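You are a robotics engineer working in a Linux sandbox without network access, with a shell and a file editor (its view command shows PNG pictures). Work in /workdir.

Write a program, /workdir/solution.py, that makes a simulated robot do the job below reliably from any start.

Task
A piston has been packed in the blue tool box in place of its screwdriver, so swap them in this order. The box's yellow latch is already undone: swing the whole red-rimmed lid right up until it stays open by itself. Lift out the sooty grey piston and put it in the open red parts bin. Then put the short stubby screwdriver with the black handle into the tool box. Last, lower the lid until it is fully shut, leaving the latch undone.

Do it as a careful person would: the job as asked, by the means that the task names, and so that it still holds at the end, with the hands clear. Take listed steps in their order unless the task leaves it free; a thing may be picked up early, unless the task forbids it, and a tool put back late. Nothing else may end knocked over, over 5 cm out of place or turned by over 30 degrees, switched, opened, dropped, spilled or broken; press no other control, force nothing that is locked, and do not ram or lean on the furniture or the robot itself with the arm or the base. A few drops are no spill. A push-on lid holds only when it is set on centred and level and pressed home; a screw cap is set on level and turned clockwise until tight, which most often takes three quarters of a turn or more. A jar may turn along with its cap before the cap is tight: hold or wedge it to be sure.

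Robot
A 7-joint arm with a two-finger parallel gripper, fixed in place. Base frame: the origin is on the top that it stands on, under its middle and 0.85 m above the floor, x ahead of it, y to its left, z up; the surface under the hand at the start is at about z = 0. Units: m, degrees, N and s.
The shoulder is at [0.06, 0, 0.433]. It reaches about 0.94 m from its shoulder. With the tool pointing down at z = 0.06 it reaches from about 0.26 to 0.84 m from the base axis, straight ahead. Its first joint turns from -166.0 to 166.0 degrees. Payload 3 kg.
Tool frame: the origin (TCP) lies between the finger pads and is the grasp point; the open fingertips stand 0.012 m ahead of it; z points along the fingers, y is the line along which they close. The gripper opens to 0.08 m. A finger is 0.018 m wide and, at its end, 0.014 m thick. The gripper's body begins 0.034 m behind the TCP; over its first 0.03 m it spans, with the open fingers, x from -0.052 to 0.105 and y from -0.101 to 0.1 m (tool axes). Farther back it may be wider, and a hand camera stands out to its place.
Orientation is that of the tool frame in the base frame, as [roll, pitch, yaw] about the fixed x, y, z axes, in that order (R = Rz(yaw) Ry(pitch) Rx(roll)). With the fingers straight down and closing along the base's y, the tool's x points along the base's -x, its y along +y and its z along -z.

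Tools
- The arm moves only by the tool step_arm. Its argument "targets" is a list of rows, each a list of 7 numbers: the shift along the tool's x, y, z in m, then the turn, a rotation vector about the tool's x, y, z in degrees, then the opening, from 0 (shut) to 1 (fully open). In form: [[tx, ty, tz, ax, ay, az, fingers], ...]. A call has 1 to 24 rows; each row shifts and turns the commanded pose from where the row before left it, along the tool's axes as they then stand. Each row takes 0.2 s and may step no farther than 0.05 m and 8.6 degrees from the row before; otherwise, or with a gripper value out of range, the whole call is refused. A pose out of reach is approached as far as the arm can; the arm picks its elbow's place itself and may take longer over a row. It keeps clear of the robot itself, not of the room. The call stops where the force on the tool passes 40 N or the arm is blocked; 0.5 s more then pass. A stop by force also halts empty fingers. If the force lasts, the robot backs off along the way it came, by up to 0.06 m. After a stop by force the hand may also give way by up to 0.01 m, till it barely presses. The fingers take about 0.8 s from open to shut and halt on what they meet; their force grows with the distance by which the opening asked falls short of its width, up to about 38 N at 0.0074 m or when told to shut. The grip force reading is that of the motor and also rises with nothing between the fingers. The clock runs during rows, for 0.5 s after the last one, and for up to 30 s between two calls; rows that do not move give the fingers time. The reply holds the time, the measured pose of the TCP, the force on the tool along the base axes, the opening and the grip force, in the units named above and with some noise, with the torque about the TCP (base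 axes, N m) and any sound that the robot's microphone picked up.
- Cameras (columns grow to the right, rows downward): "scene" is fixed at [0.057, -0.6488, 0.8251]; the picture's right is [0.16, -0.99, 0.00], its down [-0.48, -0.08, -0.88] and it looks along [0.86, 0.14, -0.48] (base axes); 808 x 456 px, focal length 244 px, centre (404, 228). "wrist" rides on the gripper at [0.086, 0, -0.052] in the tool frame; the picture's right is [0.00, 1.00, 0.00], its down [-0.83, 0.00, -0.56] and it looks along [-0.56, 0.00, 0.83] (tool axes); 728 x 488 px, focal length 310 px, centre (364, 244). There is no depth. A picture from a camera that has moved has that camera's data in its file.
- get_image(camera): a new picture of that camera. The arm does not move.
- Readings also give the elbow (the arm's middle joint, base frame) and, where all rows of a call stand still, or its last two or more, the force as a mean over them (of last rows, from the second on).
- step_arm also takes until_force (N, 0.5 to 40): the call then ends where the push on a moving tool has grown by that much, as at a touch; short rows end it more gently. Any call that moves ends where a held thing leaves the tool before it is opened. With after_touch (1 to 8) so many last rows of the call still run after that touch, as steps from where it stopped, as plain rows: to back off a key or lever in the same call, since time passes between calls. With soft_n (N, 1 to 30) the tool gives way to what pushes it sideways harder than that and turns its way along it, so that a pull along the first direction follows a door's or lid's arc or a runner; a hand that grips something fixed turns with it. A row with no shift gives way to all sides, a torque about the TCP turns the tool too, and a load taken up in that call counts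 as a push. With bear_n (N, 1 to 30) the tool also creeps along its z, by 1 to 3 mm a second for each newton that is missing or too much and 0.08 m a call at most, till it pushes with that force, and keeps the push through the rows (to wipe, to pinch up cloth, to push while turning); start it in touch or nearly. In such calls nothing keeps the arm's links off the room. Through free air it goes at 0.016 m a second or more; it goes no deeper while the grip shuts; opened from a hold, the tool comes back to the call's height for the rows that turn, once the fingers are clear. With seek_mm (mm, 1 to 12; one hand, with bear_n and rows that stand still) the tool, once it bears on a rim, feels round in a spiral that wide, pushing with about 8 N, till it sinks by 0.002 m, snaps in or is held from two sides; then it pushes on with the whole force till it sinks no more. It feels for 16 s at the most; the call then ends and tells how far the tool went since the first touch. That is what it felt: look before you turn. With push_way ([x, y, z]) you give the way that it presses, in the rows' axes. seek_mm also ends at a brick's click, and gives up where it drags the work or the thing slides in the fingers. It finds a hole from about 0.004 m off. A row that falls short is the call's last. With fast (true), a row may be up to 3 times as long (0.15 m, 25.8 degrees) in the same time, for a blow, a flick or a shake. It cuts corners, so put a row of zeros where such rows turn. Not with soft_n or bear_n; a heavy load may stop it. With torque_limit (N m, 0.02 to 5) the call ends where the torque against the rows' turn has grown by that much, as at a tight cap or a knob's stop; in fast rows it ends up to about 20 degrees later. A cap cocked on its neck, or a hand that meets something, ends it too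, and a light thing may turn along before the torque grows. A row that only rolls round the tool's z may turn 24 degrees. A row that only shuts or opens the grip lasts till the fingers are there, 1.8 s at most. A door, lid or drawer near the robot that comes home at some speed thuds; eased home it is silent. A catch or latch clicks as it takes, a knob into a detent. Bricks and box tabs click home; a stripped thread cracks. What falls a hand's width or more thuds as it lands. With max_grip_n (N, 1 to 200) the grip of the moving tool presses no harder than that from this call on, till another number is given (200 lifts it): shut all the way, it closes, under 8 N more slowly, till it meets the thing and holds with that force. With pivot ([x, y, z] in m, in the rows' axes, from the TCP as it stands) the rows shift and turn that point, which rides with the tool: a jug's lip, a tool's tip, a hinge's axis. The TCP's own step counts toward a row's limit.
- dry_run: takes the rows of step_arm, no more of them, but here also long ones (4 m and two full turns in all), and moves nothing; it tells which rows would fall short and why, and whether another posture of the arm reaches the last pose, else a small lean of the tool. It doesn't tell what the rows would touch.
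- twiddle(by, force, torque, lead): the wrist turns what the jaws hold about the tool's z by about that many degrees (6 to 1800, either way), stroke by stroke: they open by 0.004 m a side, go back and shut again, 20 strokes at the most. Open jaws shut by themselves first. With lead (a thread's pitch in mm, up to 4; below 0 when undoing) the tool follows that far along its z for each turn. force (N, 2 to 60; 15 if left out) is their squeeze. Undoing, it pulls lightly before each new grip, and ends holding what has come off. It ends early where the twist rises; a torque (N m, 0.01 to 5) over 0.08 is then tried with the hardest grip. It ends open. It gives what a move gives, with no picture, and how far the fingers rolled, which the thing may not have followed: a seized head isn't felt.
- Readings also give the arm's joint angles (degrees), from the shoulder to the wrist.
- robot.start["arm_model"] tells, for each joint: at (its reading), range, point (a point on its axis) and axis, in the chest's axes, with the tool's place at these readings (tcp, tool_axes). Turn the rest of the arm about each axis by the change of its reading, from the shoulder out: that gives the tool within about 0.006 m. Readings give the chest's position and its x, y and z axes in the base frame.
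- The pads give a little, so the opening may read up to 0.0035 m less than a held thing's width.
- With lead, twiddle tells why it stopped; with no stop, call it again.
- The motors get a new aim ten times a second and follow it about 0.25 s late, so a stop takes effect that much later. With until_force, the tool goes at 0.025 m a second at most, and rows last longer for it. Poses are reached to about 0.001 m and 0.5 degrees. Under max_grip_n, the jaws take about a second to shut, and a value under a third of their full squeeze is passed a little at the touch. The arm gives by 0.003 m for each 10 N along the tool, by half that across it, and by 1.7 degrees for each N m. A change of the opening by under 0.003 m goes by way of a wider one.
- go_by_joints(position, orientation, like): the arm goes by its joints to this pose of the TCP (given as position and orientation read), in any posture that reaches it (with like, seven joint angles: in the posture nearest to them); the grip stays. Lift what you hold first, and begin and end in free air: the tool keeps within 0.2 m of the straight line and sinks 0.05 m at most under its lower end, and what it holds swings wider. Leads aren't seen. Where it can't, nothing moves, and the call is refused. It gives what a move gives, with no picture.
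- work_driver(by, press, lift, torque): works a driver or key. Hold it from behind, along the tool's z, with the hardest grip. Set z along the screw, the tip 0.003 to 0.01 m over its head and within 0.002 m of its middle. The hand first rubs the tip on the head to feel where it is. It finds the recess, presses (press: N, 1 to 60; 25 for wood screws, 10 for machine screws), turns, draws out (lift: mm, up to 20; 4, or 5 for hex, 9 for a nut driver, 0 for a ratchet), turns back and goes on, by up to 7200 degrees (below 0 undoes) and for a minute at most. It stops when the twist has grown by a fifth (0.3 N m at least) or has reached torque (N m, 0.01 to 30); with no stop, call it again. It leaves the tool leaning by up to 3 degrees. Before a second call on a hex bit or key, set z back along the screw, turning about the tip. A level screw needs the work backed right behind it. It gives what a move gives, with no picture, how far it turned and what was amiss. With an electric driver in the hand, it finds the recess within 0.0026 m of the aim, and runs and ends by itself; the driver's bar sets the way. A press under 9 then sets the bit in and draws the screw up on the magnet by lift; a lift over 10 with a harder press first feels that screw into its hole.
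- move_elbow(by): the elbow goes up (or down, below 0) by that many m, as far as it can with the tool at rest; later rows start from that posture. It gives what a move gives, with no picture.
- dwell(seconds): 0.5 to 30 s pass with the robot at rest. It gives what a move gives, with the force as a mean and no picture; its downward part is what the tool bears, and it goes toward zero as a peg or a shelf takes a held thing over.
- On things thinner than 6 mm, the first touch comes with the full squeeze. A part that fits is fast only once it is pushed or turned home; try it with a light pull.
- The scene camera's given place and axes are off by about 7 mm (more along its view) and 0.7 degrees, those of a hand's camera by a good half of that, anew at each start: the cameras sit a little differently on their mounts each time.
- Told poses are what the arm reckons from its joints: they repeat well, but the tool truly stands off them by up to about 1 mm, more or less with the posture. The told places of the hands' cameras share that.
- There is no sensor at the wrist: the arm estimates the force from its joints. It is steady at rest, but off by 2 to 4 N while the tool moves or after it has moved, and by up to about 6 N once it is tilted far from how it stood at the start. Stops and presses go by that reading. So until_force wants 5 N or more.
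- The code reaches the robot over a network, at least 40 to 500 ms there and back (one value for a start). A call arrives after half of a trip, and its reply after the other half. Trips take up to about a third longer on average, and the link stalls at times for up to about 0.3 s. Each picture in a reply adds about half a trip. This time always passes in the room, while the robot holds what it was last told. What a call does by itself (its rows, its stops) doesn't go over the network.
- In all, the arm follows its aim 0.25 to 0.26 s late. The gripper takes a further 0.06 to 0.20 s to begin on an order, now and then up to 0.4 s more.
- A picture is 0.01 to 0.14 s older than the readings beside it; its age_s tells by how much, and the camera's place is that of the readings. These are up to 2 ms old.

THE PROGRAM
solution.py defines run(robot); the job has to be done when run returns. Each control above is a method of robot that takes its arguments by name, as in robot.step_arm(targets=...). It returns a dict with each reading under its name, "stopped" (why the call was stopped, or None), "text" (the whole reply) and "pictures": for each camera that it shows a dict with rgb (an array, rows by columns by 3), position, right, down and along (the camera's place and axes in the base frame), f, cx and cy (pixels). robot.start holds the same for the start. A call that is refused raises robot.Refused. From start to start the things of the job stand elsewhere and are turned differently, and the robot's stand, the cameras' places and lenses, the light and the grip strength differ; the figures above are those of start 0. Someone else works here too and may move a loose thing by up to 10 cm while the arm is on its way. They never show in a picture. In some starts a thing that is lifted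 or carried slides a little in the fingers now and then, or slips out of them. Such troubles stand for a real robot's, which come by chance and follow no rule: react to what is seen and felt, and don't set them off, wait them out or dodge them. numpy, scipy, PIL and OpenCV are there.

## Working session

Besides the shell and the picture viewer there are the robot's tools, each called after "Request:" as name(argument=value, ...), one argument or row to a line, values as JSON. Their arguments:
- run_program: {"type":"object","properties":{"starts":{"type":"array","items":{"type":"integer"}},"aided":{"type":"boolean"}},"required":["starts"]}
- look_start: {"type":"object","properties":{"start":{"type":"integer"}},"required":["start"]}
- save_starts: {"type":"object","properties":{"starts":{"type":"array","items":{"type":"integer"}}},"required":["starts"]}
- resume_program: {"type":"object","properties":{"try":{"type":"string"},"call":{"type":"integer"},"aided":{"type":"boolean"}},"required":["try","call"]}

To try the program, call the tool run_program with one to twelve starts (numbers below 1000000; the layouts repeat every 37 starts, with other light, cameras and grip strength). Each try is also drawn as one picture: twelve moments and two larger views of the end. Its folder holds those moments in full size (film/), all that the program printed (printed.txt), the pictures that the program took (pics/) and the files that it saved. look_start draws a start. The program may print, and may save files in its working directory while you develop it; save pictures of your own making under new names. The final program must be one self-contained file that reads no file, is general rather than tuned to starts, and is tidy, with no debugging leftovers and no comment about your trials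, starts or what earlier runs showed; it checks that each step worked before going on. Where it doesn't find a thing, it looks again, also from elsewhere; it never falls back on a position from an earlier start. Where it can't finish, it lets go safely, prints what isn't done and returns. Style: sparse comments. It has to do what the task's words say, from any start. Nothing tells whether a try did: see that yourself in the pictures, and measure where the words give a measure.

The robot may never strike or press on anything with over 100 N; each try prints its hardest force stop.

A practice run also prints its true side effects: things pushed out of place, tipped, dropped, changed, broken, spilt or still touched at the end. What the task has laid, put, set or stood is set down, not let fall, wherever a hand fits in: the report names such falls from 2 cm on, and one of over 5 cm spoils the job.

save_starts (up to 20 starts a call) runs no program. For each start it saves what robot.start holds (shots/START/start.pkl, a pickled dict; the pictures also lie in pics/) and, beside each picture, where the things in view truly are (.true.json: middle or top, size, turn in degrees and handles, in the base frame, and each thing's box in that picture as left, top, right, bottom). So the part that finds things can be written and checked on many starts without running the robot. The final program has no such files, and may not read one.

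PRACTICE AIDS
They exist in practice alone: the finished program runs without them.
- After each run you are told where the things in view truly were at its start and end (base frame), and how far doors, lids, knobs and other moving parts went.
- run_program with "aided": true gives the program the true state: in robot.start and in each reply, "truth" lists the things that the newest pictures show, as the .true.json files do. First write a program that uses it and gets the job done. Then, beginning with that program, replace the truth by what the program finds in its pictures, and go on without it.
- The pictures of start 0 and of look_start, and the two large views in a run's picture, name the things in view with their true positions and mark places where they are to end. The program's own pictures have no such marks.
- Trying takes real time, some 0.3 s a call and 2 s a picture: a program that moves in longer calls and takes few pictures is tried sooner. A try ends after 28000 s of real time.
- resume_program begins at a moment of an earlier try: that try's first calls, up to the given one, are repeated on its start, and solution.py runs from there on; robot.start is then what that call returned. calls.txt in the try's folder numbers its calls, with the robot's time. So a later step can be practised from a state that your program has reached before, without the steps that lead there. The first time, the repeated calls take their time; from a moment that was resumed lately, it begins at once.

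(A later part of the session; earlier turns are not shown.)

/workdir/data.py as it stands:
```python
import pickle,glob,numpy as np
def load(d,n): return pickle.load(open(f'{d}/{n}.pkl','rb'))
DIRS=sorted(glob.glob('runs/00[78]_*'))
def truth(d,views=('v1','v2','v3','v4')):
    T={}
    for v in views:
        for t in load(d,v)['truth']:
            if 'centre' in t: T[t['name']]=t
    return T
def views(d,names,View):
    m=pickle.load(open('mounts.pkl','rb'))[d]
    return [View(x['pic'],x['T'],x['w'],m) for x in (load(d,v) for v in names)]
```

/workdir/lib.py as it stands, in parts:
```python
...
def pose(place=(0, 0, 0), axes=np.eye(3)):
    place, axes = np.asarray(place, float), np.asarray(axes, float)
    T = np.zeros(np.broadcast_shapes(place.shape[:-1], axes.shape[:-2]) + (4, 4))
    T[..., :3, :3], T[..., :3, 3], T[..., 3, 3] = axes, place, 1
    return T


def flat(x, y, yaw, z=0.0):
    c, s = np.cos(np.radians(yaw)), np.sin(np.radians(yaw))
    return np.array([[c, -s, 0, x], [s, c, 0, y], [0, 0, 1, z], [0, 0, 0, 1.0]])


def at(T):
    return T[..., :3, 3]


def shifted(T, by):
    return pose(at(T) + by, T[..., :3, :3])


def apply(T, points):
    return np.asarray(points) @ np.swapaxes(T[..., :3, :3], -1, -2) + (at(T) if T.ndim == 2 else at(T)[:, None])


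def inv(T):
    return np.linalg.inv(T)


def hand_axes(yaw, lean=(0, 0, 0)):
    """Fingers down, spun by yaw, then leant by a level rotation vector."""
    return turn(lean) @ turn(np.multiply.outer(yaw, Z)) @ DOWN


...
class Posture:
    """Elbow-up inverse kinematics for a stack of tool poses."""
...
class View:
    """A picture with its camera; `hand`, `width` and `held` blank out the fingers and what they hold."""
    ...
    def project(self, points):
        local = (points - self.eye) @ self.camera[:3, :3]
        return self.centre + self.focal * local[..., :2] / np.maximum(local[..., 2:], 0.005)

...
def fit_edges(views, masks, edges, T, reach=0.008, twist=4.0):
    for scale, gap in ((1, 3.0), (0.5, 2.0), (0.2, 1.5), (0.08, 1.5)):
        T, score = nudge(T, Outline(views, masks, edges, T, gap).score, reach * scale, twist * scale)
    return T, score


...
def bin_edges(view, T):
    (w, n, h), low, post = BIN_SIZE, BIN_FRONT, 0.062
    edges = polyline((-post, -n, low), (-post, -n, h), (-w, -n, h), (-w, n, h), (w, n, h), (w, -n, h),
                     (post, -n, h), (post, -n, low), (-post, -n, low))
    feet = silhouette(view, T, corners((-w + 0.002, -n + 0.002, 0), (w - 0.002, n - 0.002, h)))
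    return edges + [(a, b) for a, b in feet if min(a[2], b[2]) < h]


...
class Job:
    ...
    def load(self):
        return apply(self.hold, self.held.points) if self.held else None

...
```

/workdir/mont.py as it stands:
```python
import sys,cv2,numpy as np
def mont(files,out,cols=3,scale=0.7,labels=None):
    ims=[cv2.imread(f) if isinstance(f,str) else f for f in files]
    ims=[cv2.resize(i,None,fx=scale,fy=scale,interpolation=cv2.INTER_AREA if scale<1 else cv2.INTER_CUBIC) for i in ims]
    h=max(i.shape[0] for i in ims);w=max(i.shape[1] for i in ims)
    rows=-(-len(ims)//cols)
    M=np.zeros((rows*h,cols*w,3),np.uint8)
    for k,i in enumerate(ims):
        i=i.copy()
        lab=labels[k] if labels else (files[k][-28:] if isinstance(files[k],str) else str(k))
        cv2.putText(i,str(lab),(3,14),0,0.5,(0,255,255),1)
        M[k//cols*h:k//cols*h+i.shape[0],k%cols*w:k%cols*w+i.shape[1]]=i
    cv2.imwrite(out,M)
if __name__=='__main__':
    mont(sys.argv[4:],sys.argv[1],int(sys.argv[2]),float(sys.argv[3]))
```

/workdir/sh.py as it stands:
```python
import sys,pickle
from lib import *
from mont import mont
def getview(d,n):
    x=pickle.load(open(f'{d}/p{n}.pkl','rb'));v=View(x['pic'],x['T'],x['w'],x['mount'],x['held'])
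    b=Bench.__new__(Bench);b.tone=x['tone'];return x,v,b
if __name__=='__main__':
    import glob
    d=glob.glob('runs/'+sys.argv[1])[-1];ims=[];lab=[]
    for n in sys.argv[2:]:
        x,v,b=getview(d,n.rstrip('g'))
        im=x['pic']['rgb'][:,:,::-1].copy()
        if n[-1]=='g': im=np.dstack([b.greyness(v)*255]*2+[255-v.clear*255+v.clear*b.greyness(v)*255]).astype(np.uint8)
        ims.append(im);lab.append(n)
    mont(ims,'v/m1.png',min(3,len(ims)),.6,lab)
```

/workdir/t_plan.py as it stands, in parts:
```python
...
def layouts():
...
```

Request:
run_program(
  starts=[0,2,12,14,24,29],
  aided=true,
)

```text
start 0: the program ran to its end; ended at 23 s after 12 calls; force stops 0; side effects: none; picture: runs/012_start0/film.png
truly, at the start (base frame, m): tool box lid middle [0.45, 0.004, 0.096], turned to -0.0 degrees (shut 0.0, open 100.0); parts bin top [0.749, 0.263, 0.004], turned -87.0 degrees; stubby screwdriver middle [0.865, 0.122, 0.017], turned 158.0 degrees; lid middle [0.49, 0.51, 0.216], turned 10.0 degrees; measuring jug middle [0.37, 0.3, 0.073], turned 20.0 degrees; motor oil bottle middle [0.49, 0.51, 0.112], turned 10.0 degrees; degreaser bottle middle [0.17, 0.3, 0.112], turned 20.0 degrees
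truly, at the end (base frame, m): tool box lid middle [0.45, 0.004, 0.096], turned to -0.0 degrees (shut 0.0, open 100.0); parts bin top [0.749, 0.263, 0.004], turned -87.0 degrees; stubby screwdriver middle [0.865, 0.122, 0.017], turned 158.0 degrees; lid middle [0.78, 0.41, 0.236], turned 10.0 degrees; cleaner bottle middle [0.78, 0.41, 0.122], turned 10.0 degrees; parts bin middle [0.749, 0.263, 0.063], turned -87.0 degrees; lid middle [0.49, 0.51, 0.216], turned 10.0 degrees; tall carton middle [1.008, 0.505, 0.25], turned 0.0 degrees; tread plate middle [1.025, 0.356, 0.117], turned 0.0 degrees; funnel middle [0.63, 0.51, 0.063], turned 0.0 degrees; motor oil bottle middle [0.49, 0.51, 0.112], turned 10.0 degrees; masking tape middle [0.934, 0.11, 0.713], turned -13.0 degrees
truly, parts that move: tool box lid turns from 0 (shut) to 100 (open) degrees: -0 at the start, -0 to -0 on the way, -0 at the end; clear organiser cover turns from 0 (shut) to 85 (open) degrees: -0 at the start, -0 to -0 on the way, -0 at the end; left red clip turns from 0 (shut) to 80 (open) degrees: -0 at the start, -0 to -0 on the way, -0 at the end; right red clip turns from 0 (shut) to 80 (open) degrees: -0 at the start, -0 to -0 on the way, -0 at the end; yellow latch turns from 0 (shut) to 80 (open) degrees: 79.8 at the start, 79.8 to 79.8 on the way, 79.8 at the end
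Stopped because the arm was stopped. Not done: open the lid; put the piston into the parts bin; put the screwdriver into the tool box; shut the lid.

start 2: the program ran to its end; ended at 345 s after 136 calls; force stops 0; side effects: none; picture: runs/012_start2/film.png
truly, at the start (base frame, m): tool box lid middle [0.6, 0.004, 0.096], turned to -0.0 degrees (shut 0.0, open 100.0); stubby screwdriver middle [0.798, 0.079, 0.017], turned 139.0 degrees; degreaser bottle trigger middle [0.291, 0.29, 0.18], turned to -0.0 degrees (shut 0.0, open 20.0); bottom right small-parts cabinet drawer middle [0.246, 0.545, 0.449], slid to 0.0 (shut 0.0, open 0.125); third right small-parts cabinet drawer middle [0.246, 0.545, 0.522], slid to 0.0 (shut 0.0, open 0.125); degreaser bottle middle [0.32, 0.3, 0.112], turned 20.0 degrees; bottom third small-parts cabinet drawer middle [0.149, 0.545, 0.449], slid to 0.0 (shut 0.0, open 0.125); third third small-parts cabinet drawer middle [0.149, 0.545, 0.522], slid to 0.0 (shut 0.0, open 0.125); bath lid middle [0.08, 0.452, 0.196], turned 0.0 degrees; second third small-parts cabinet drawer middle [0.149, 0.545, 0.595], slid to 0.0 (shut 0.0, open 0.125); new spark plug middle [0.33, 0.16, 0.044], turned 0.0 degrees; bottom second small-parts cabinet drawer middle [0.052, 0.545, 0.449], slid to 0.0 (shut 0.0, open 0.125); third second small-parts cabinet drawer middle [0.052, 0.545, 0.522], slid to 0.0 (shut 0.0, open 0.125); top right small-parts cabinet drawer middle [0.246, 0.545, 0.668], slid to 0.0 (shut 0.0, open 0.125); brass jet block middle [0.23, 0.22, 0.009], turned 20.0 degrees; spark plug stand middle [0.33, 0.16, 0.011], turned 0.0 degrees
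truly, at the end (base frame, m): tool box lid middle [0.604, 0.003, 0.096], turned to -0.0 degrees (shut 0.0, open 100.0); sooty piston middle [0.752, 0.264, 0.028], turned -104.0 degrees; parts bin top [0.77, 0.27, 0.004], turned 0.0 degrees; clear organiser cover middle [0.605, 0.003, 0.118], turned to -0.0 degrees (shut 0.0, open 85.0); left red clip middle [0.627, -0.067, 0.104], turned to 0.0 degrees (shut 0.0, open 80.0); yellow latch middle [0.582, -0.094, 0.102], turned to 79.7 degrees (shut 0.0, open 80.0); right red clip middle [0.677, -0.067, 0.104], turned to 0.0 degrees (shut 0.0, open 80.0); blue tool box middle [0.604, -0.001, 0.044], turned -1.0 degrees; open grease tin middle [0.64, 0.16, 0.018], turned 0.0 degrees; new air filter middle [0.5, 0.15, 0.027], turned 4.0 degrees; measuring jug middle [0.52, 0.3, 0.073], turned 20.0 degrees; new spark plug middle [0.33, 0.16, 0.044], turned 0.0 degrees; parts bin middle [0.77, 0.27, 0.063], turned 0.0 degrees; spark plug stand middle [0.33, 0.16, 0.011], turned 0.0 degrees
truly, parts that move: tool box lid turns from 0 (shut) to 100 (open) degrees: -0 at the start, -0 to 100 on the way, -0 at the end; degreaser bottle trigger turns from 0 (shut) to 20 (open) degrees: -0 at the start, -0 to -0 on the way, -0 at the end; bottom right small-parts cabinet drawer slides from 0 (shut) to 125 (open) mm: 0 at the start, 0 to 0 on the way, 0 at the end; third right small-parts cabinet drawer slides from 0 (shut) to 125 (open) mm: 0 at the start, 0 to 0 on the way, 0 at the end; bottom third small-parts cabinet drawer slides from 0 (shut) to 125 (open) mm: 0 at the start, 0 to 0 on the way, 0 at the end; third third small-parts cabinet drawer slides from 0 (shut) to 125 (open) mm: 0 at the start, 0 to 0 on the way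, 0 at the end; second third small-parts cabinet drawer slides from 0 (shut) to 125 (open) mm: 0 at the start, 0 to 0 on the way, 0 at the end; bottom second small-parts cabinet drawer slides from 0 (shut) to 125 (open) mm: 0 at the start, 0 to 0 on the way, 0 at the end

start 12: the program ran to its end; ended at 310 s after 119 calls; force stops 0; side effects: none; picture: runs/012_start12/film.png
truly, at the start (base frame, m): tool box lid middle [0.55, 0.004, 0.096], turned to -0.0 degrees (shut 0.0, open 100.0); stubby screwdriver middle [0.891, -0.061, 0.017], turned 141.0 degrees; yellow latch middle [0.529, -0.093, 0.102], turned to 79.8 degrees (shut 0.0, open 80.0); clear organiser cover middle [0.551, 0.004, 0.118], turned to -0.0 degrees (shut 0.0, open 85.0); left red clip middle [0.574, -0.066, 0.104], turned to -0.0 degrees (shut 0.0, open 80.0); right red clip middle [0.624, -0.066, 0.104], turned to -0.0 degrees (shut 0.0, open 80.0); blue tool box middle [0.55, 0.0, 0.044], turned 0.0 degrees
truly, at the end (base frame, m): tool box lid middle [0.547, 0.006, 0.096], turned to -0.0 degrees (shut 0.0, open 100.0); sooty piston middle [0.871, 0.152, 0.028], turned -173.0 degrees; parts bin top [0.847, 0.137, 0.004], turned 93.0 degrees; clear organiser cover middle [0.548, 0.005, 0.118], turned to -0.0 degrees (shut 0.0, open 85.0); left red clip middle [0.571, -0.064, 0.104], turned to -0.0 degrees (shut 0.0, open 80.0); yellow latch middle [0.525, -0.091, 0.102], turned to 79.4 degrees (shut 0.0, open 80.0); right red clip middle [0.621, -0.064, 0.104], turned to -0.0 degrees (shut 0.0, open 80.0); blue tool box middle [0.547, 0.002, 0.044], turned 0.0 degrees; new air filter middle [0.45, 0.15, 0.027], turned 4.0 degrees; open grease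 tin middle [0.59, 0.16, 0.018], turned 0.0 degrees; measuring jug middle [0.47, 0.3, 0.073], turned 20.0 degrees; new spark plug middle [0.28, 0.16, 0.044], turned 0.0 degrees; parts bin middle [0.847, 0.137, 0.063], turned 93.0 degrees; spark plug stand middle [0.28, 0.16, 0.011], turned 0.0 degrees
truly, parts that move: tool box lid turns from 0 (shut) to 100 (open) degrees: -0 at the start, -0 to 100 on the way, -0 at the end; yellow latch turns from 0 (shut) to 80 (open) degrees: 79.8 at the start, 79.4 to 80 on the way, 79.4 at the end; clear organiser cover turns from 0 (shut) to 85 (open) degrees: -0 at the start, -0 to 0.4 on the way, -0 at the end; left red clip turns from 0 (shut) to 80 (open) degrees: -0 at the start, -0 to -0 on the way, -0 at the end; right red clip turns from 0 (shut) to 80 (open) degrees: -0 at the start, -0 to -0 on the way, -0 at the end; degreaser bottle trigger turns from 0 (shut) to 20 (open) degrees: -0 at the start, -0 to -0 on the way, -0 at the end; kitchen scale tare button slides from 0 (shut) to 2 (open) mm: -0 at the start, -0 to -0 on the way, -0 at the end

start 14: the program ran to its end; ended at 443 s after 192 calls; force stops 0; side effects: none; picture: runs/012_start14/film.png
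truly, at the start (base frame, m): tool box lid middle [0.55, 0.004, 0.096], turned to -0.0 degrees (shut 0.0, open 100.0); stubby screwdriver middle [0.886, -0.013, 0.017], turned -83.0 degrees; clear organiser cover middle [0.551, 0.004, 0.118], turned to -0.0 degrees (shut 0.0, open 85.0); yellow latch middle [0.529, -0.093, 0.102], turned to 79.8 degrees (shut 0.0, open 80.0); left red clip middle [0.574, -0.066, 0.104], turned to -0.0 degrees (shut 0.0, open 80.0); right red clip middle [0.624, -0.066, 0.104], turned to -0.0 degrees (shut 0.0, open 80.0); blue tool box middle [0.55, 0.0, 0.044], turned 0.0 degrees; new air filter middle [0.45, 0.15, 0.027], turned 4.0 degrees; open grease tin middle [0.59, 0.16, 0.018], turned 0.0 degrees
truly, at the end (base frame, m): tool box lid middle [0.55, 0.009, 0.096], turned to -0.0 degrees (shut 0.0, open 100.0); sooty piston middle [0.822, 0.259, 0.028], turned -132.0 degrees; clear organiser cover middle [0.551, 0.009, 0.118], turned to -0.0 degrees (shut 0.0, open 85.0); left red clip middle [0.574, -0.06, 0.104], turned to -0.0 degrees (shut 0.0, open 80.0); yellow latch middle [0.529, -0.088, 0.102], turned to 79.6 degrees (shut 0.0, open 80.0); right red clip middle [0.624, -0.061, 0.104], turned to -0.0 degrees (shut 0.0, open 80.0); blue tool box middle [0.55, 0.005, 0.044], turned 0.0 degrees; open grease tin middle [0.59, 0.16, 0.018], turned 0.0 degrees; new air filter middle [0.45, 0.15, 0.027], turned 4.0 degrees; measuring jug middle [0.47, 0.3, 0.073], turned 20.0 degrees; new spark plug middle [0.28, 0.16, 0.044], turned 0.0 degrees; spark plug stand middle [0.28, 0.16, 0.011], turned 0.0 degrees; parts bin middle [0.813, 0.223, 0.063], turned 116.0 degrees
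truly, parts that move: tool box lid turns from 0 (shut) to 100 (open) degrees: -0 at the start, -0 to 100 on the way, -0 at the end; clear organiser cover turns from 0 (shut) to 85 (open) degrees: -0 at the start, -0 to 0.4 on the way, -0 at the end; yellow latch turns from 0 (shut) to 80 (open) degrees: 79.8 at the start, 79.2 to 80 on the way, 79.6 at the end; left red clip turns from 0 (shut) to 80 (open) degrees: -0 at the start, -0 to -0 on the way, -0 at the end; right red clip turns from 0 (shut) to 80 (open) degrees: -0 at the start, -0 to -0 on the way, -0 at the end; degreaser bottle trigger turns from 0 (shut) to 20 (open) degrees: -0 at the start, -0 to -0 on the way, -0 at the end; kitchen scale tare button slides from 0 (shut) to 2 (open) mm: -0 at the start, -0 to -0 on the way, -0 at the end

start 24: the program ran to its end; ended at 235 s after 112 calls; force stops 0; side effects: sooty piston was let fall 5 cm into its place; picture: runs/012_start24/film.png
truly, at the start (base frame, m): tool box lid middle [0.6, 0.004, 0.096], turned to -0.0 degrees (shut 0.0, open 100.0); stubby screwdriver middle [0.788, -0.068, 0.017], turned 175.0 degrees; clear organiser cover middle [0.601, 0.004, 0.118], turned to -0.0 degrees (shut 0.0, open 85.0); yellow latch middle [0.579, -0.093, 0.102], turned to 79.8 degrees (shut 0.0, open 80.0); left red clip middle [0.624, -0.066, 0.104], turned to -0.0 degrees (shut 0.0, open 80.0); right red clip middle [0.674, -0.066, 0.104], turned to -0.0 degrees (shut 0.0, open 80.0); blue tool box middle [0.6, 0.0, 0.044], turned 0.0 degrees; new air filter middle [0.5, 0.15, 0.027], turned 4.0 degrees; new spark plug middle [0.33, 0.16, 0.044], turned 0.0 degrees; degreaser bottle trigger middle [0.291, 0.29,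 0.18], turned to -0.0 degrees (shut 0.0, open 20.0); spark plug stand middle [0.33, 0.16, 0.011], turned 0.0 degrees; open grease tin middle [0.64, 0.16, 0.018], turned 0.0 degrees
truly, at the end (base frame, m): tool box lid middle [0.596, 0.003, 0.096], turned to -0.0 degrees (shut 0.0, open 100.0); sooty piston middle [0.834, 0.155, 0.028], turned -104.0 degrees; clear organiser cover middle [0.597, 0.003, 0.118], turned to -0.0 degrees (shut 0.0, open 85.0); left red clip middle [0.619, -0.067, 0.104], turned to 0.0 degrees (shut 0.0, open 80.0); yellow latch middle [0.574, -0.093, 0.102], turned to 79.5 degrees (shut 0.0, open 80.0); right red clip middle [0.669, -0.067, 0.104], turned to 0.0 degrees (shut 0.0, open 80.0); blue tool box middle [0.596, -0.001, 0.044], turned -1.0 degrees; new air filter middle [0.5, 0.15, 0.027], turned 4.0 degrees; open grease tin middle [0.64, 0.16, 0.018], turned 0.0 degrees; measuring jug middle [0.52, 0.3, 0.073], turned 20.0 degrees; new spark plug middle [0.33, 0.16, 0.044], turned 0.0 degrees; parts bin middle [0.905, 0.144, 0.063], turned 87.0 degrees; spark plug stand middle [0.33, 0.16, 0.011], turned 0.0 degrees
truly, parts that move: tool box lid turns from 0 (shut) to 100 (open) degrees: -0 at the start, -0 to 100 on the way, -0 at the end; clear organiser cover turns from 0 (shut) to 85 (open) degrees: -0 at the start, -0 to 0.4 on the way, -0 at the end; yellow latch turns from 0 (shut) to 80 (open) degrees: 79.8 at the start, 79.3 to 79.9 on the way, 79.5 at the end; left red clip turns from 0 (shut) to 80 (open) degrees: -0 at the start, -0 to -0 on the way, 0 at the end; right red clip turns from 0 (shut) to 80 (open) degrees: -0 at the start, -0 to -0 on the way, 0 at the end; degreaser bottle trigger turns from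 0 (shut) to 20 (open) degrees: -0 at the start, -0 to -0 on the way, -0 at the end; kitchen scale tare button slides from 0 (shut) to 2 (open) mm: -0 at the start, -0 to -0 on the way, -0 at the end

start 29: the program ran to its end; ended at 294 s after 127 calls; force stops 0; side effects: none; picture: runs/012_start29/film.png
truly, at the start (base frame, m): tool box lid middle [0.55, 0.004, 0.096], turned to -0.0 degrees (shut 0.0, open 100.0); parts bin top [0.853, 0.185, 0.004], turned -5.0 degrees; stubby screwdriver middle [0.693, 0.166, 0.017], turned -173.0 degrees
truly, at the end (base frame, m): tool box lid middle [0.547, 0.006, 0.096], turned to -0.0 degrees (shut 0.0, open 100.0); sooty piston middle [0.816, 0.148, 0.028], turned -108.0 degrees; clear organiser cover middle [0.549, 0.006, 0.118], turned to -0.0 degrees (shut 0.0, open 85.0); left red clip middle [0.571, -0.064, 0.104], turned to -0.0 degrees (shut 0.0, open 80.0); yellow latch middle [0.525, -0.091, 0.102], turned to 79.6 degrees (shut 0.0, open 80.0); right red clip middle [0.621, -0.065, 0.104], turned to -0.0 degrees (shut 0.0, open 80.0); blue tool box middle [0.547, 0.002, 0.044], turned -1.0 degrees; new air filter middle [0.45, 0.15, 0.027], turned 4.0 degrees; open grease tin middle [0.59, 0.16, 0.018], turned 0.0 degrees; measuring jug middle [0.47, 0.3, 0.073], turned 20.0 degrees; new spark plug middle [0.28, 0.16, 0.044], turned 0.0 degrees; spark plug stand middle [0.28, 0.16, 0.011], turned 0.0 degrees
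truly, parts that move: tool box lid turns from 0 (shut) to 100 (open) degrees: -0 at the start, -0 to 100 on the way, -0 at the end; clear organiser cover turns from 0 (shut) to 85 (open) degrees: -0 at the start, -0 to 0.4 on the way, -0 at the end; left red clip turns from 0 (shut) to 80 (open) degrees: -0 at the start, -0 to -0 on the way, -0 at the end; yellow latch turns from 0 (shut) to 80 (open) degrees: 79.8 at the start, 79.5 to 80 on the way, 79.6 at the end; right red clip turns from 0 (shut) to 80 (open) degrees: -0 at the start, -0 to -0 on the way, -0 at the end; kitchen scale tare button slides from 0 (shut) to 2 (open) mm: -0 at the start, -0 to -0 on the way, -0 at the end
```

```bash
cd /workdir; python sm.py 012
```

```text
012_start0 STOP@22:clock: 21.5 Stopped because the arm was stopped. Not done: open the lid; put the piston into the parts bin; put the screwdriver into the tool box; shut the lid.
012_start2 pick-s@9[2.0 -1.0 -1] w35.1 ASIDE pick-p@16[2.3 -1.3 0] w0.0 SETBACK:the fingers closed on pick-p@19[2.4 -1.7 0] w40.0 put.71(2 -4 0.0) pick-s@23[1.4 -0.9 -0] w35.1 put.79(0 1 0.0) 
012_start12 pick-p@13[-0.9 -3.5 0] w39.2 put.83(-2 -2 0.4) pick-s@17[-2.5 -0.2 0] w5.0 ASIDE pick-s@20[-1.8 -0.7 0] w35.0 put.67(0 -1 0.0) way29.6@21 
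012_start14 pick-p@13[2.6 -1.7 0] w0.0 SETBACK:the fingers closed on pick-p@16[1.3 0.4 0] w42.6 put.73(-2 -1 0.2) pick-s@20[2.5 -3.3 -2] w0.0 SETBACK:the fingers closed on pick-s@23[2.9 -3.6 -3] w0.0 SETBACK:the fingers closed on s?[0.71]@28 pick-s@28(moved 5 2°)[6.0 -4.8 -2] s?[0.72]@29 pick-s@29[7.1 -6.3 -5] w36.6 ASIDE pick-s@34[1.6 0.8 -2] w35.4 put.82(-3 -0 -0.1) 
012_start24 pick-p@13[-2.1 -3.5 -0] w39.0 put.51(-0 -4 0.5) put.49(-0 -3 0.3) put.70(-0 -4 0.1) pick-s@23[-2.8 -2.4 -3] w35.2 put.77(-3 1 -0.1) 
012_start29 pick-p@13[-1.3 -0.2 0] w39.0 put.71(2 -3 0.3) pick-s@17[-1.1 1.7 -2] w35.5 ASIDE STOP@188:clock: 187.7 pick-s@20[0.6 2.5 3] w35.0 put.62(0 0 -0.1) short(-1 -0 3 F-1 -1 4) way34.4@21 
```

```bash
cd /workdir && grep -A14 STOP runs/012_start0/log.txt | cut -c1-330 | grep -v chest; grep -A14 STOP runs/012_start29/log.txt | cut -c1-250| grep -v chest | head -12; grep -B6 -A12 SETBACK runs/012_start2/log.txt | grep -v stubby | cut -c1-150;  grep  -B7 -A6 SETBACK runs/012_start14/log.txt | grep -v way | cut -c1-110; grep -A3 -B9 'put 0.7' runs/012_start24/log.txt | head -12 | cut -c1-120
```

```text
22 STOP clock: 21.5
position: [0.7256, 0.3132, 0.377]
orientation: [-180.0, -20.7, -75.3]
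wrist_force: [-1.6, 1.5, -0.7]
wrist_torque: [-0.15, -0.27, 0.21]
grip_width: 0.08
grip_force: 0.0
joint angles: [20.2, 43.4, 16.4, 63.5, -31.1, 82.6, -65.3]
elbow: [0.3101, 0.1168, 0.6079]
joints allow a turn about the tool's z of: [190.0, -150.0]
the wrist leant on something, up to 134 N
stops so far: 1
stopped in row 18: the arm was blocked (hand on something outside); the commanded pose is now the measured one 0.0063 0.0099 0.0056
188 STOP clock: 187.7
position: [0.6655, 0.2659, 0.0239]
orientation: [178.9, 1.1, 19.2]
wrist_force: [1.0, 0.4, 1.1]
wrist_torque: [-0.17, 0.07, 0.12]
grip_width: 0.0355
grip_force: 40.7
joint angles: [22.4, 59.3, 1.4, 90.6, -4.3, 31.3, -172.4]
elbow: [0.349, 0.122, 0.5241]
joints allow a turn about the tool's z of: [320.0, -60.0]
stopped in row 9: the force on the tool changed by as much as was asked; the commanded pose now lies on the row's line, as far along as the tool got -0.0005 0.0004 -0.0024
189 lowered -0.0003 -0.0005 0.0024 1.6 0.7000 1.3
145    truth sooty piston [0.602, -0.007, 0.028] -1.0 0
145   grey piston 0.6043 -0.0083 0.0275 4.8 0.85 | 0.6025 -0.0090 0.0240 88.5 0.80 |
145 pick piston -0.0001 -0.0003 0.0000 0.0000 0.6043 -0.0083 0.0275 4.8
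155 lowered 0.0001 -0.0007 0.0002 0.8000 1.6 1.4
157 gripped 0.0000 -0.0008 0.0000 0.0153 0.0035 -0.0000 -1.0000 0.8000 1.6 1.1
157 SETBACK the fingers closed on nothing
159   way 2.6 0.3300
161 elbow 7.0 0.0000 1.0
164 look 17 0.5966 0.0524 0.3300 96.9
164    truth sooty piston [0.65, 0.034, 0.028] -6.0 0
164   grey piston 0.6534 0.0349 0.0275 15.3 0.90 | 0.6569 0.0360 0.0240 -5.1 0.74 | 0.4571 0.3164 0.0235 -0.3000 0.63 |
164   way 2.8 0.3300
172 elbow -10.0 0.0000 0.0000
172 look 18 0.7019 -0.0030 0.2405 -37.7
172    truth sooty piston [0.65, 0.034, 0.028] -6.0 0
172   grey piston 0.6524 0.0339 0.0275 16.5 0.97 | 0.6528 0.0323 0.0240 117.3 0.76 | 0.8010 -0.0620 0.0235 -4.8 0.60 |
80 look 13 0.5539 -0.0061 0.1803 88.4
80    truth sooty piston [0.552, -0.005, 0.028] 0.0000 0
80    truth stubby screwdriver [0.883, 0.013, 0.016] -83.0 0
80   grey piston 0.5546 -0.0067 0.0275 3.3 0.85 | 0.5565 -0.0060 0.0240 104.7 0.82 |
80 pick piston 0.0014 -0.0008 0.0000 0.0000 0.5546 -0.0067 0.0275 3.3
90 lowered 0.0005 -0.0004 0.0007 0.0000 0.2000 -0.9000
91 gripped 0.0000 -0.0006 -0.0000 0.0154 0.0105 0.0000 -0.9999 0.2000 -0.1000 -0.7000
91 SETBACK the fingers closed on nothing
95 elbow 9.0 0.0000 0.0000
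98 look 14 0.5560 0.0551 0.3299 88.6
98    truth sooty piston [0.485, 0.03, 0.028] 7.0 0
98    truth stubby screwdriver [0.883, 0.013, 0.016] -83.0 0
98   grey piston 0.4853 0.0318 0.0275 -28.8 0.89 | 0.4836 0.0314 0.0240 122.7 0.73 | 0.2655 0.1603 0.0200 105.
--
176 elbow -4.0 19.7 19.0
176 look 20 0.8820 -0.0366 0.1612 -80.4
176    truth stubby screwdriver [0.883, 0.013, 0.016] -83.0 0
176   grey screwdriver 0.8855 0.0097 0.0165 -85.1 0.79 |
176 pick screwdriver -0.0001 -0.0012 0.0000 1.2 0.8855 0.0097 0.0165 -85.1
186 lowered -0.0001 -0.0007 -0.0006 -0.3000 1.5 -0.3000
187 gripped 0.0000 0.0470 -0.0000 0.0087 -0.9995 -0.0000 -0.0328 -0.3000 1.2 -0.4000
187 SETBACK the fingers closed on nothing
192 elbow 19.0 0.0000 0.0000
194 look 21 0.8494 -0.0401 0.3304 -125.4
194    truth sooty piston [0.822, 0.259, 0.028] -132.0 0
194    truth stubby screwdriver [0.881, 0.012, 0.016] -70.0 0
194   grey screwdriver 0.8848 0.0097 0.0165 -71.5 0.85 | 0.8244 0.2643 0.0205 116.6 0.75 | 0.8255 0.2488 0.020
--
207 elbow 5.0 23.2 22.0
207 look 23 0.8904 -0.0345 0.1617 -75.1
207    truth stubby screwdriver [0.881, 0.012, 0.016] -70.0 0
207   grey screwdriver 0.8839 0.0084 0.0165 -73.0 0.79 | 0.9229 -0.1445 0.0165 164.0 0.46 | 0.7985 -0.1453 0.0
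207 pick screwdriver -0.0001 -0.0011 0.0000 2.1 0.8839 0.0084 0.0165 -73.0
216 lowered -0.0001 -0.0003 0.0002 -0.7000 1.8 -0.5000
218 gripped 0.0000 0.0446 -0.0000 0.0064 -0.9998 -0.0000 0.0201 -0.6000 1.7 -0.3000
218 SETBACK the fingers closed on nothing
222 elbow 22.0 0.0000 0.0000
226 elbow -7.0 0.0000 -2.0
226 look 24 0.8511 -0.0449 0.3294 -119.9
226    truth sooty piston [0.822, 0.259, 0.028] -132.0 0
226    truth stubby screwdriver [0.88, 0.01, 0.016] -58.0 0
108    truth sooty piston [0.754, 0.109, 0.335] 77.0 21
108    truth stubby screwdriver [0.814, -0.07, 0.016] 175.0 0
108 bin 0.5943 0.9012 0.9011 0.7975 0.7975
108   search 11.5 0.0000 0.0000 0.8263 0.1560 0.0976 -7.5 -0.0028 -0.0229
108   way 3.0 0.3600
118 elbow -24.0 0.0000 0.0000
118 look 20 0.8259 0.1557 0.2352 -7.4
118    truth sooty piston [0.83, 0.156, 0.21] -104.0 0
118    truth stubby screwdriver [0.814, -0.07, 0.016] 175.0 0
118 put 0.7063 -0.0001 -0.0035 0.0000 0.1200
126 lowered 0.0001 -0.0003 0.0009 -0.1000 0.2000 -1.6
129   way 2.6 0.3300
```

```bash
cd /workdir && ls runs/012_start0/film; python mont.py v/m2.png 2 1 runs/012_start0/film/10* runs/012_start0/film/11*; python - <<'F'
import json,glob,pickle
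seen={}
for s in range(37):
    T=json.load(open(f'shots/{s}/pics/000_scene.true.json'))['things'];bx=[t for t in T if t['name']=='tool box lid'][0]['centre'][0]
    if s==30: continue
    for t in T:
        if 'size' in t and 'centre' in t: seen.setdefault(t['name'],(round(t['centre'][0]-bx,2),*t['centre'][1:],t['size'],bx))
for f in glob.glob('runs/01[12]*/p*.pkl'):
    x=pickle.load(open(f,'rb'))
    if x['box'] is None: continue
    for t in x['truth']:
        if 'size' in t and 'centre' in t: seen.setdefault(t['name'],(round(t['centre'][0]-x['box'][0,3],2).item(),*t['centre'][1:],t['size']))
for k,v in seen.items():
    if v[2]+v[3][2]/2>.12 and -.6<v[0]<.9: print(k,v)
F
```

```text
00_0s.png
01_0s.png
02_7s.png
03_7s.png
04_7s.png
05_12s.png
06_12s.png
07_21s.png
08_21s.png
09_21s.png
10_23s.png
11_23s.png
lid (0.04, 0.51, 0.216, [0.04, 0.04, 0.022], 0.45)
measuring jug (-0.08, 0.3, 0.073, [0.173, 0.12, 0.145], 0.45)
motor oil bottle (0.04, 0.51, 0.112, [0.117, 0.058, 0.223], 0.45)
degreaser bottle (-0.28, 0.3, 0.112, [0.099, 0.052, 0.225], 0.45)
bath lid (-0.52, 0.452, 0.196, [0.262, 0.168, 0.031], 0.6)
ultrasonic bath plug (-0.3, 0.618, 0.16, [0.036, 0.04, 0.043], 0.55)
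sooty piston (0.15, 0.237, 0.168, [0.04, 0.04, 0.047])
parts bin (0.18, 0.27, 0.063, [0.15, 0.235, 0.125])
cleaner bottle (0.34, 0.41, 0.122, [0.076, 0.076, 0.243])
funnel (0.19, 0.51, 0.063, [0.135, 0.115, 0.125])
masking tape (0.48, 0.11, 0.713, [0.112, 0.112, 0.025])
tall carton (0.56, 0.505, 0.25, [0.26, 0.19, 0.5])
old spark plug (0.71, 0.023, 0.119, [0.023, 0.02, 0.074])
```

View /workdir/runs/012_start0/film.png

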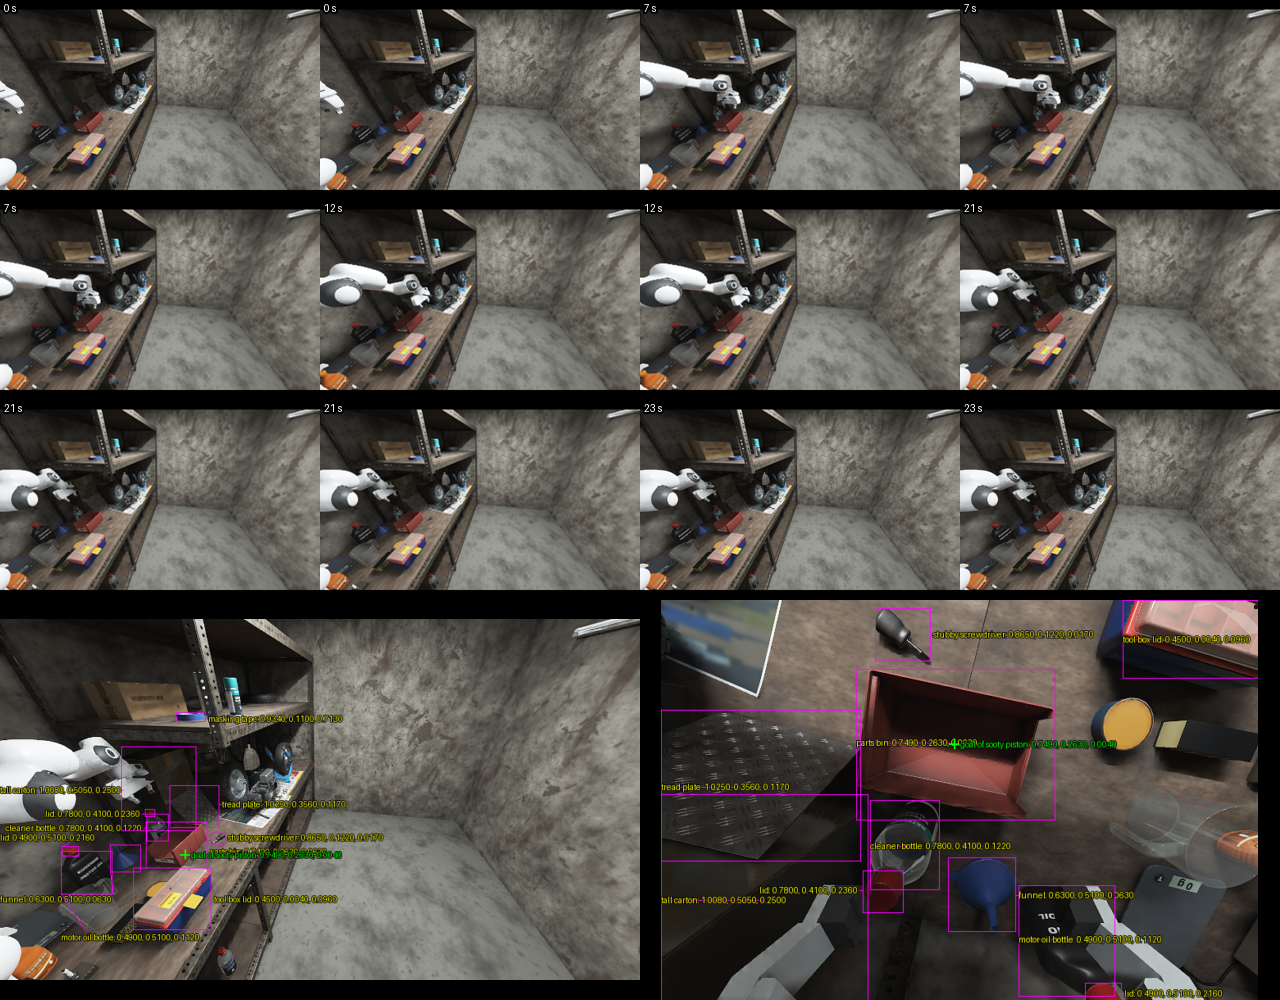

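```bash
cd /workdir && python - <<'F'
from lib import *
import pickle
from mont import mont
from t_plan import layouts
L=layouts();ims=[]
for s in (0,22,26,21,3,12):
    v=View(pickle.load(open(f'shots/{s}/start.pkl','rb'))['pictures']['scene']);B=L[s][0]
    im=(255*(v.rgb[:,:,::-1]/255)**.7).astype(np.uint8).copy()
    for a,b in [((.21,.05,.66),(1.2,.05,.66)),((.21,.05,.66),(.21,.6,.66)),((.21,.6,0),(.21,.6,.66))]:
        for p in v.project(apply(B,np.linspace(a,b,30))): cv2.circle(im,tuple(p.round().astype(int).tolist()),1,(0,255,0),-1)
    ims.append(im)
mont(ims,'v/m1.png',2,.95,[0,22,26,21,3,12])
F
```

```text
(no output)
```

View /workdir/v/m1.png

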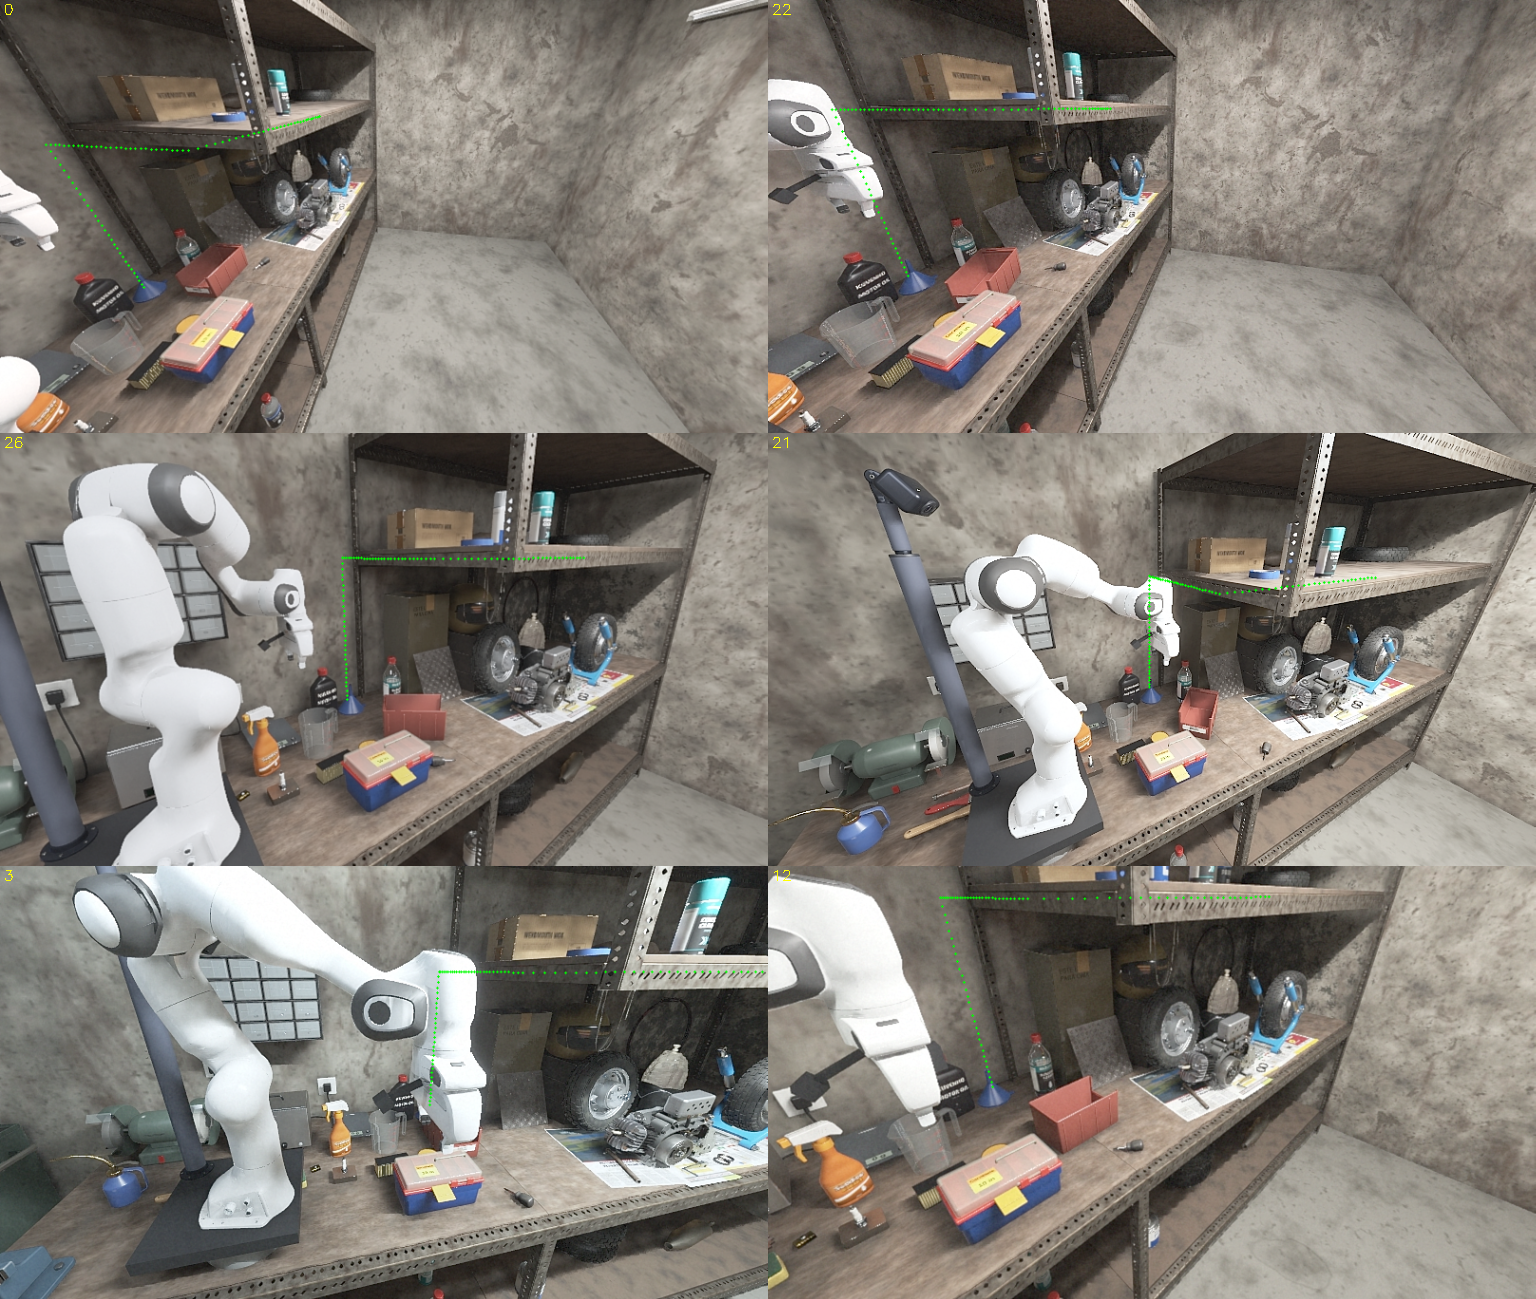

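```bash
cd /workdir && python - <<'F'
from lib import *
import pickle
from t_plan import layouts
L=layouts()
def tri(obs):
    V={s:View(pickle.load(open(f'shots/{s}/start.pkl','rb'))['pictures']['scene']) for s in obs}
    r=least_squares(lambda p:np.concatenate([V[s].project(apply(L[s][0],p))-np.array(q)/.95 for s,q in obs.items()]),[.3,0,.6]);print(r.x.round(3),np.abs(r.fun).max().round())
tri({0:(265,157),22:(280,124),26:(520,140),21:(522,183),3:(618,126),12:(364,58)})
tri({26:(483,167),22:(279,170),3:(605,164),12:(387,99)})
tri({26:(462,265),22:(275,238),3:(548,263),12:(362,210),21:(458,263)})
for T in (pose((0.68, 0.08, .33), hand_axes(0, 12 * Y)),pose((0.75, -0.02, .33), hand_axes(90, -12 * X)),pose((0.7256, 0.3132, 0.377),Rotation.from_euler('xyz',[-180,-20.7,-75.3],degrees=True).as_matrix())):
    print(apply(T,[0,0,-.25]),Posture(T).wrist)
F
```

```text
[ 0.298 -0.155  0.622] 7.0
[0.858 0.314 0.416] 15.0
[ 0.657  0.284 -0.01 ] 16.0
[0.73197792 0.08       0.5745369 ] [[0.63747743 0.07037238 0.55066296]]
[0.75       0.03197792 0.5745369 ] [[0.66288991 0.01082724 0.53507197]]
[0.70317574 0.3986762  0.61086101] [[0.63443197 0.33542673 0.58141957]]
```

```bash
cd /workdir && cat > t_bin.py <<'F'
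from sh import *
import glob,lib
lib.LOG=lambda *a:None
ims=[]
for d in sorted(glob.glob('runs/01[12]*')):
    T={};puts=[]
    for n in range(1,len(glob.glob(d+'/p*.pkl'))+1):
        x=pickle.load(open(f'{d}/p{n}.pkl','rb'))
        for t in x['truth']:
            if 'centre' in t: T.setdefault(t['name'],t)
        if x['held'] is not None and len(x['held'])==60: puts.append(n)
        if n==5: B0=x['box']
    if not puts: continue
    x,v,b=getview(d,puts[0]);G=flat(*T['parts bin']['centre'][:2],T['parts bin']['yaw'])
    off=at(B0)-[*T['blue tool box']['centre'][:2],0]
    F,s=fit_edges([v],[v.clear],bin_edges,x['bin'],.004,2)
    print(d[-2:],(off*1000).round(1),*[(at(inv(shifted(G,off))@N)[:2]*1000).round(1) for N in(x['bin'],F)],round(s,2))
    im=(255*(v.rgb[:,:,::-1]/255)**.7).astype(np.uint8).copy()
    for a,c in bin_edges(v,x['bin']):
        for p in v.project(apply(x['bin'],np.linspace(a,c,20))): cv2.circle(im,tuple(np.clip(p,-9,999).round().astype(int).tolist()),1,(0,255,0),-1)
    ims.append(im)
mont(ims,'v/m1.png',3,.7)
F
python t_bin.py
```

```text
t3 [-0.8 -2.5  0. ] [-0.7  1.5] [1.2 0.2] 0.8
12 [-0.5  0.   0. ] [1.8 2.5] [0.  0.7] 0.83
14 [2.5 0.5 0. ] [1.8 0.8] [-0.4 -0.5] 0.73
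t2 [2.2 0.3 0. ] [0.  2.9] [ 1.9 -0.8] 0.71
24 [-1.6 -0.9  0. ] [1.6 2.2] [ 1.1 -2.3] 0.51
29 [0.  1.8 0. ] [-1.5  3.2] [0.9 0.5] 0.72
```

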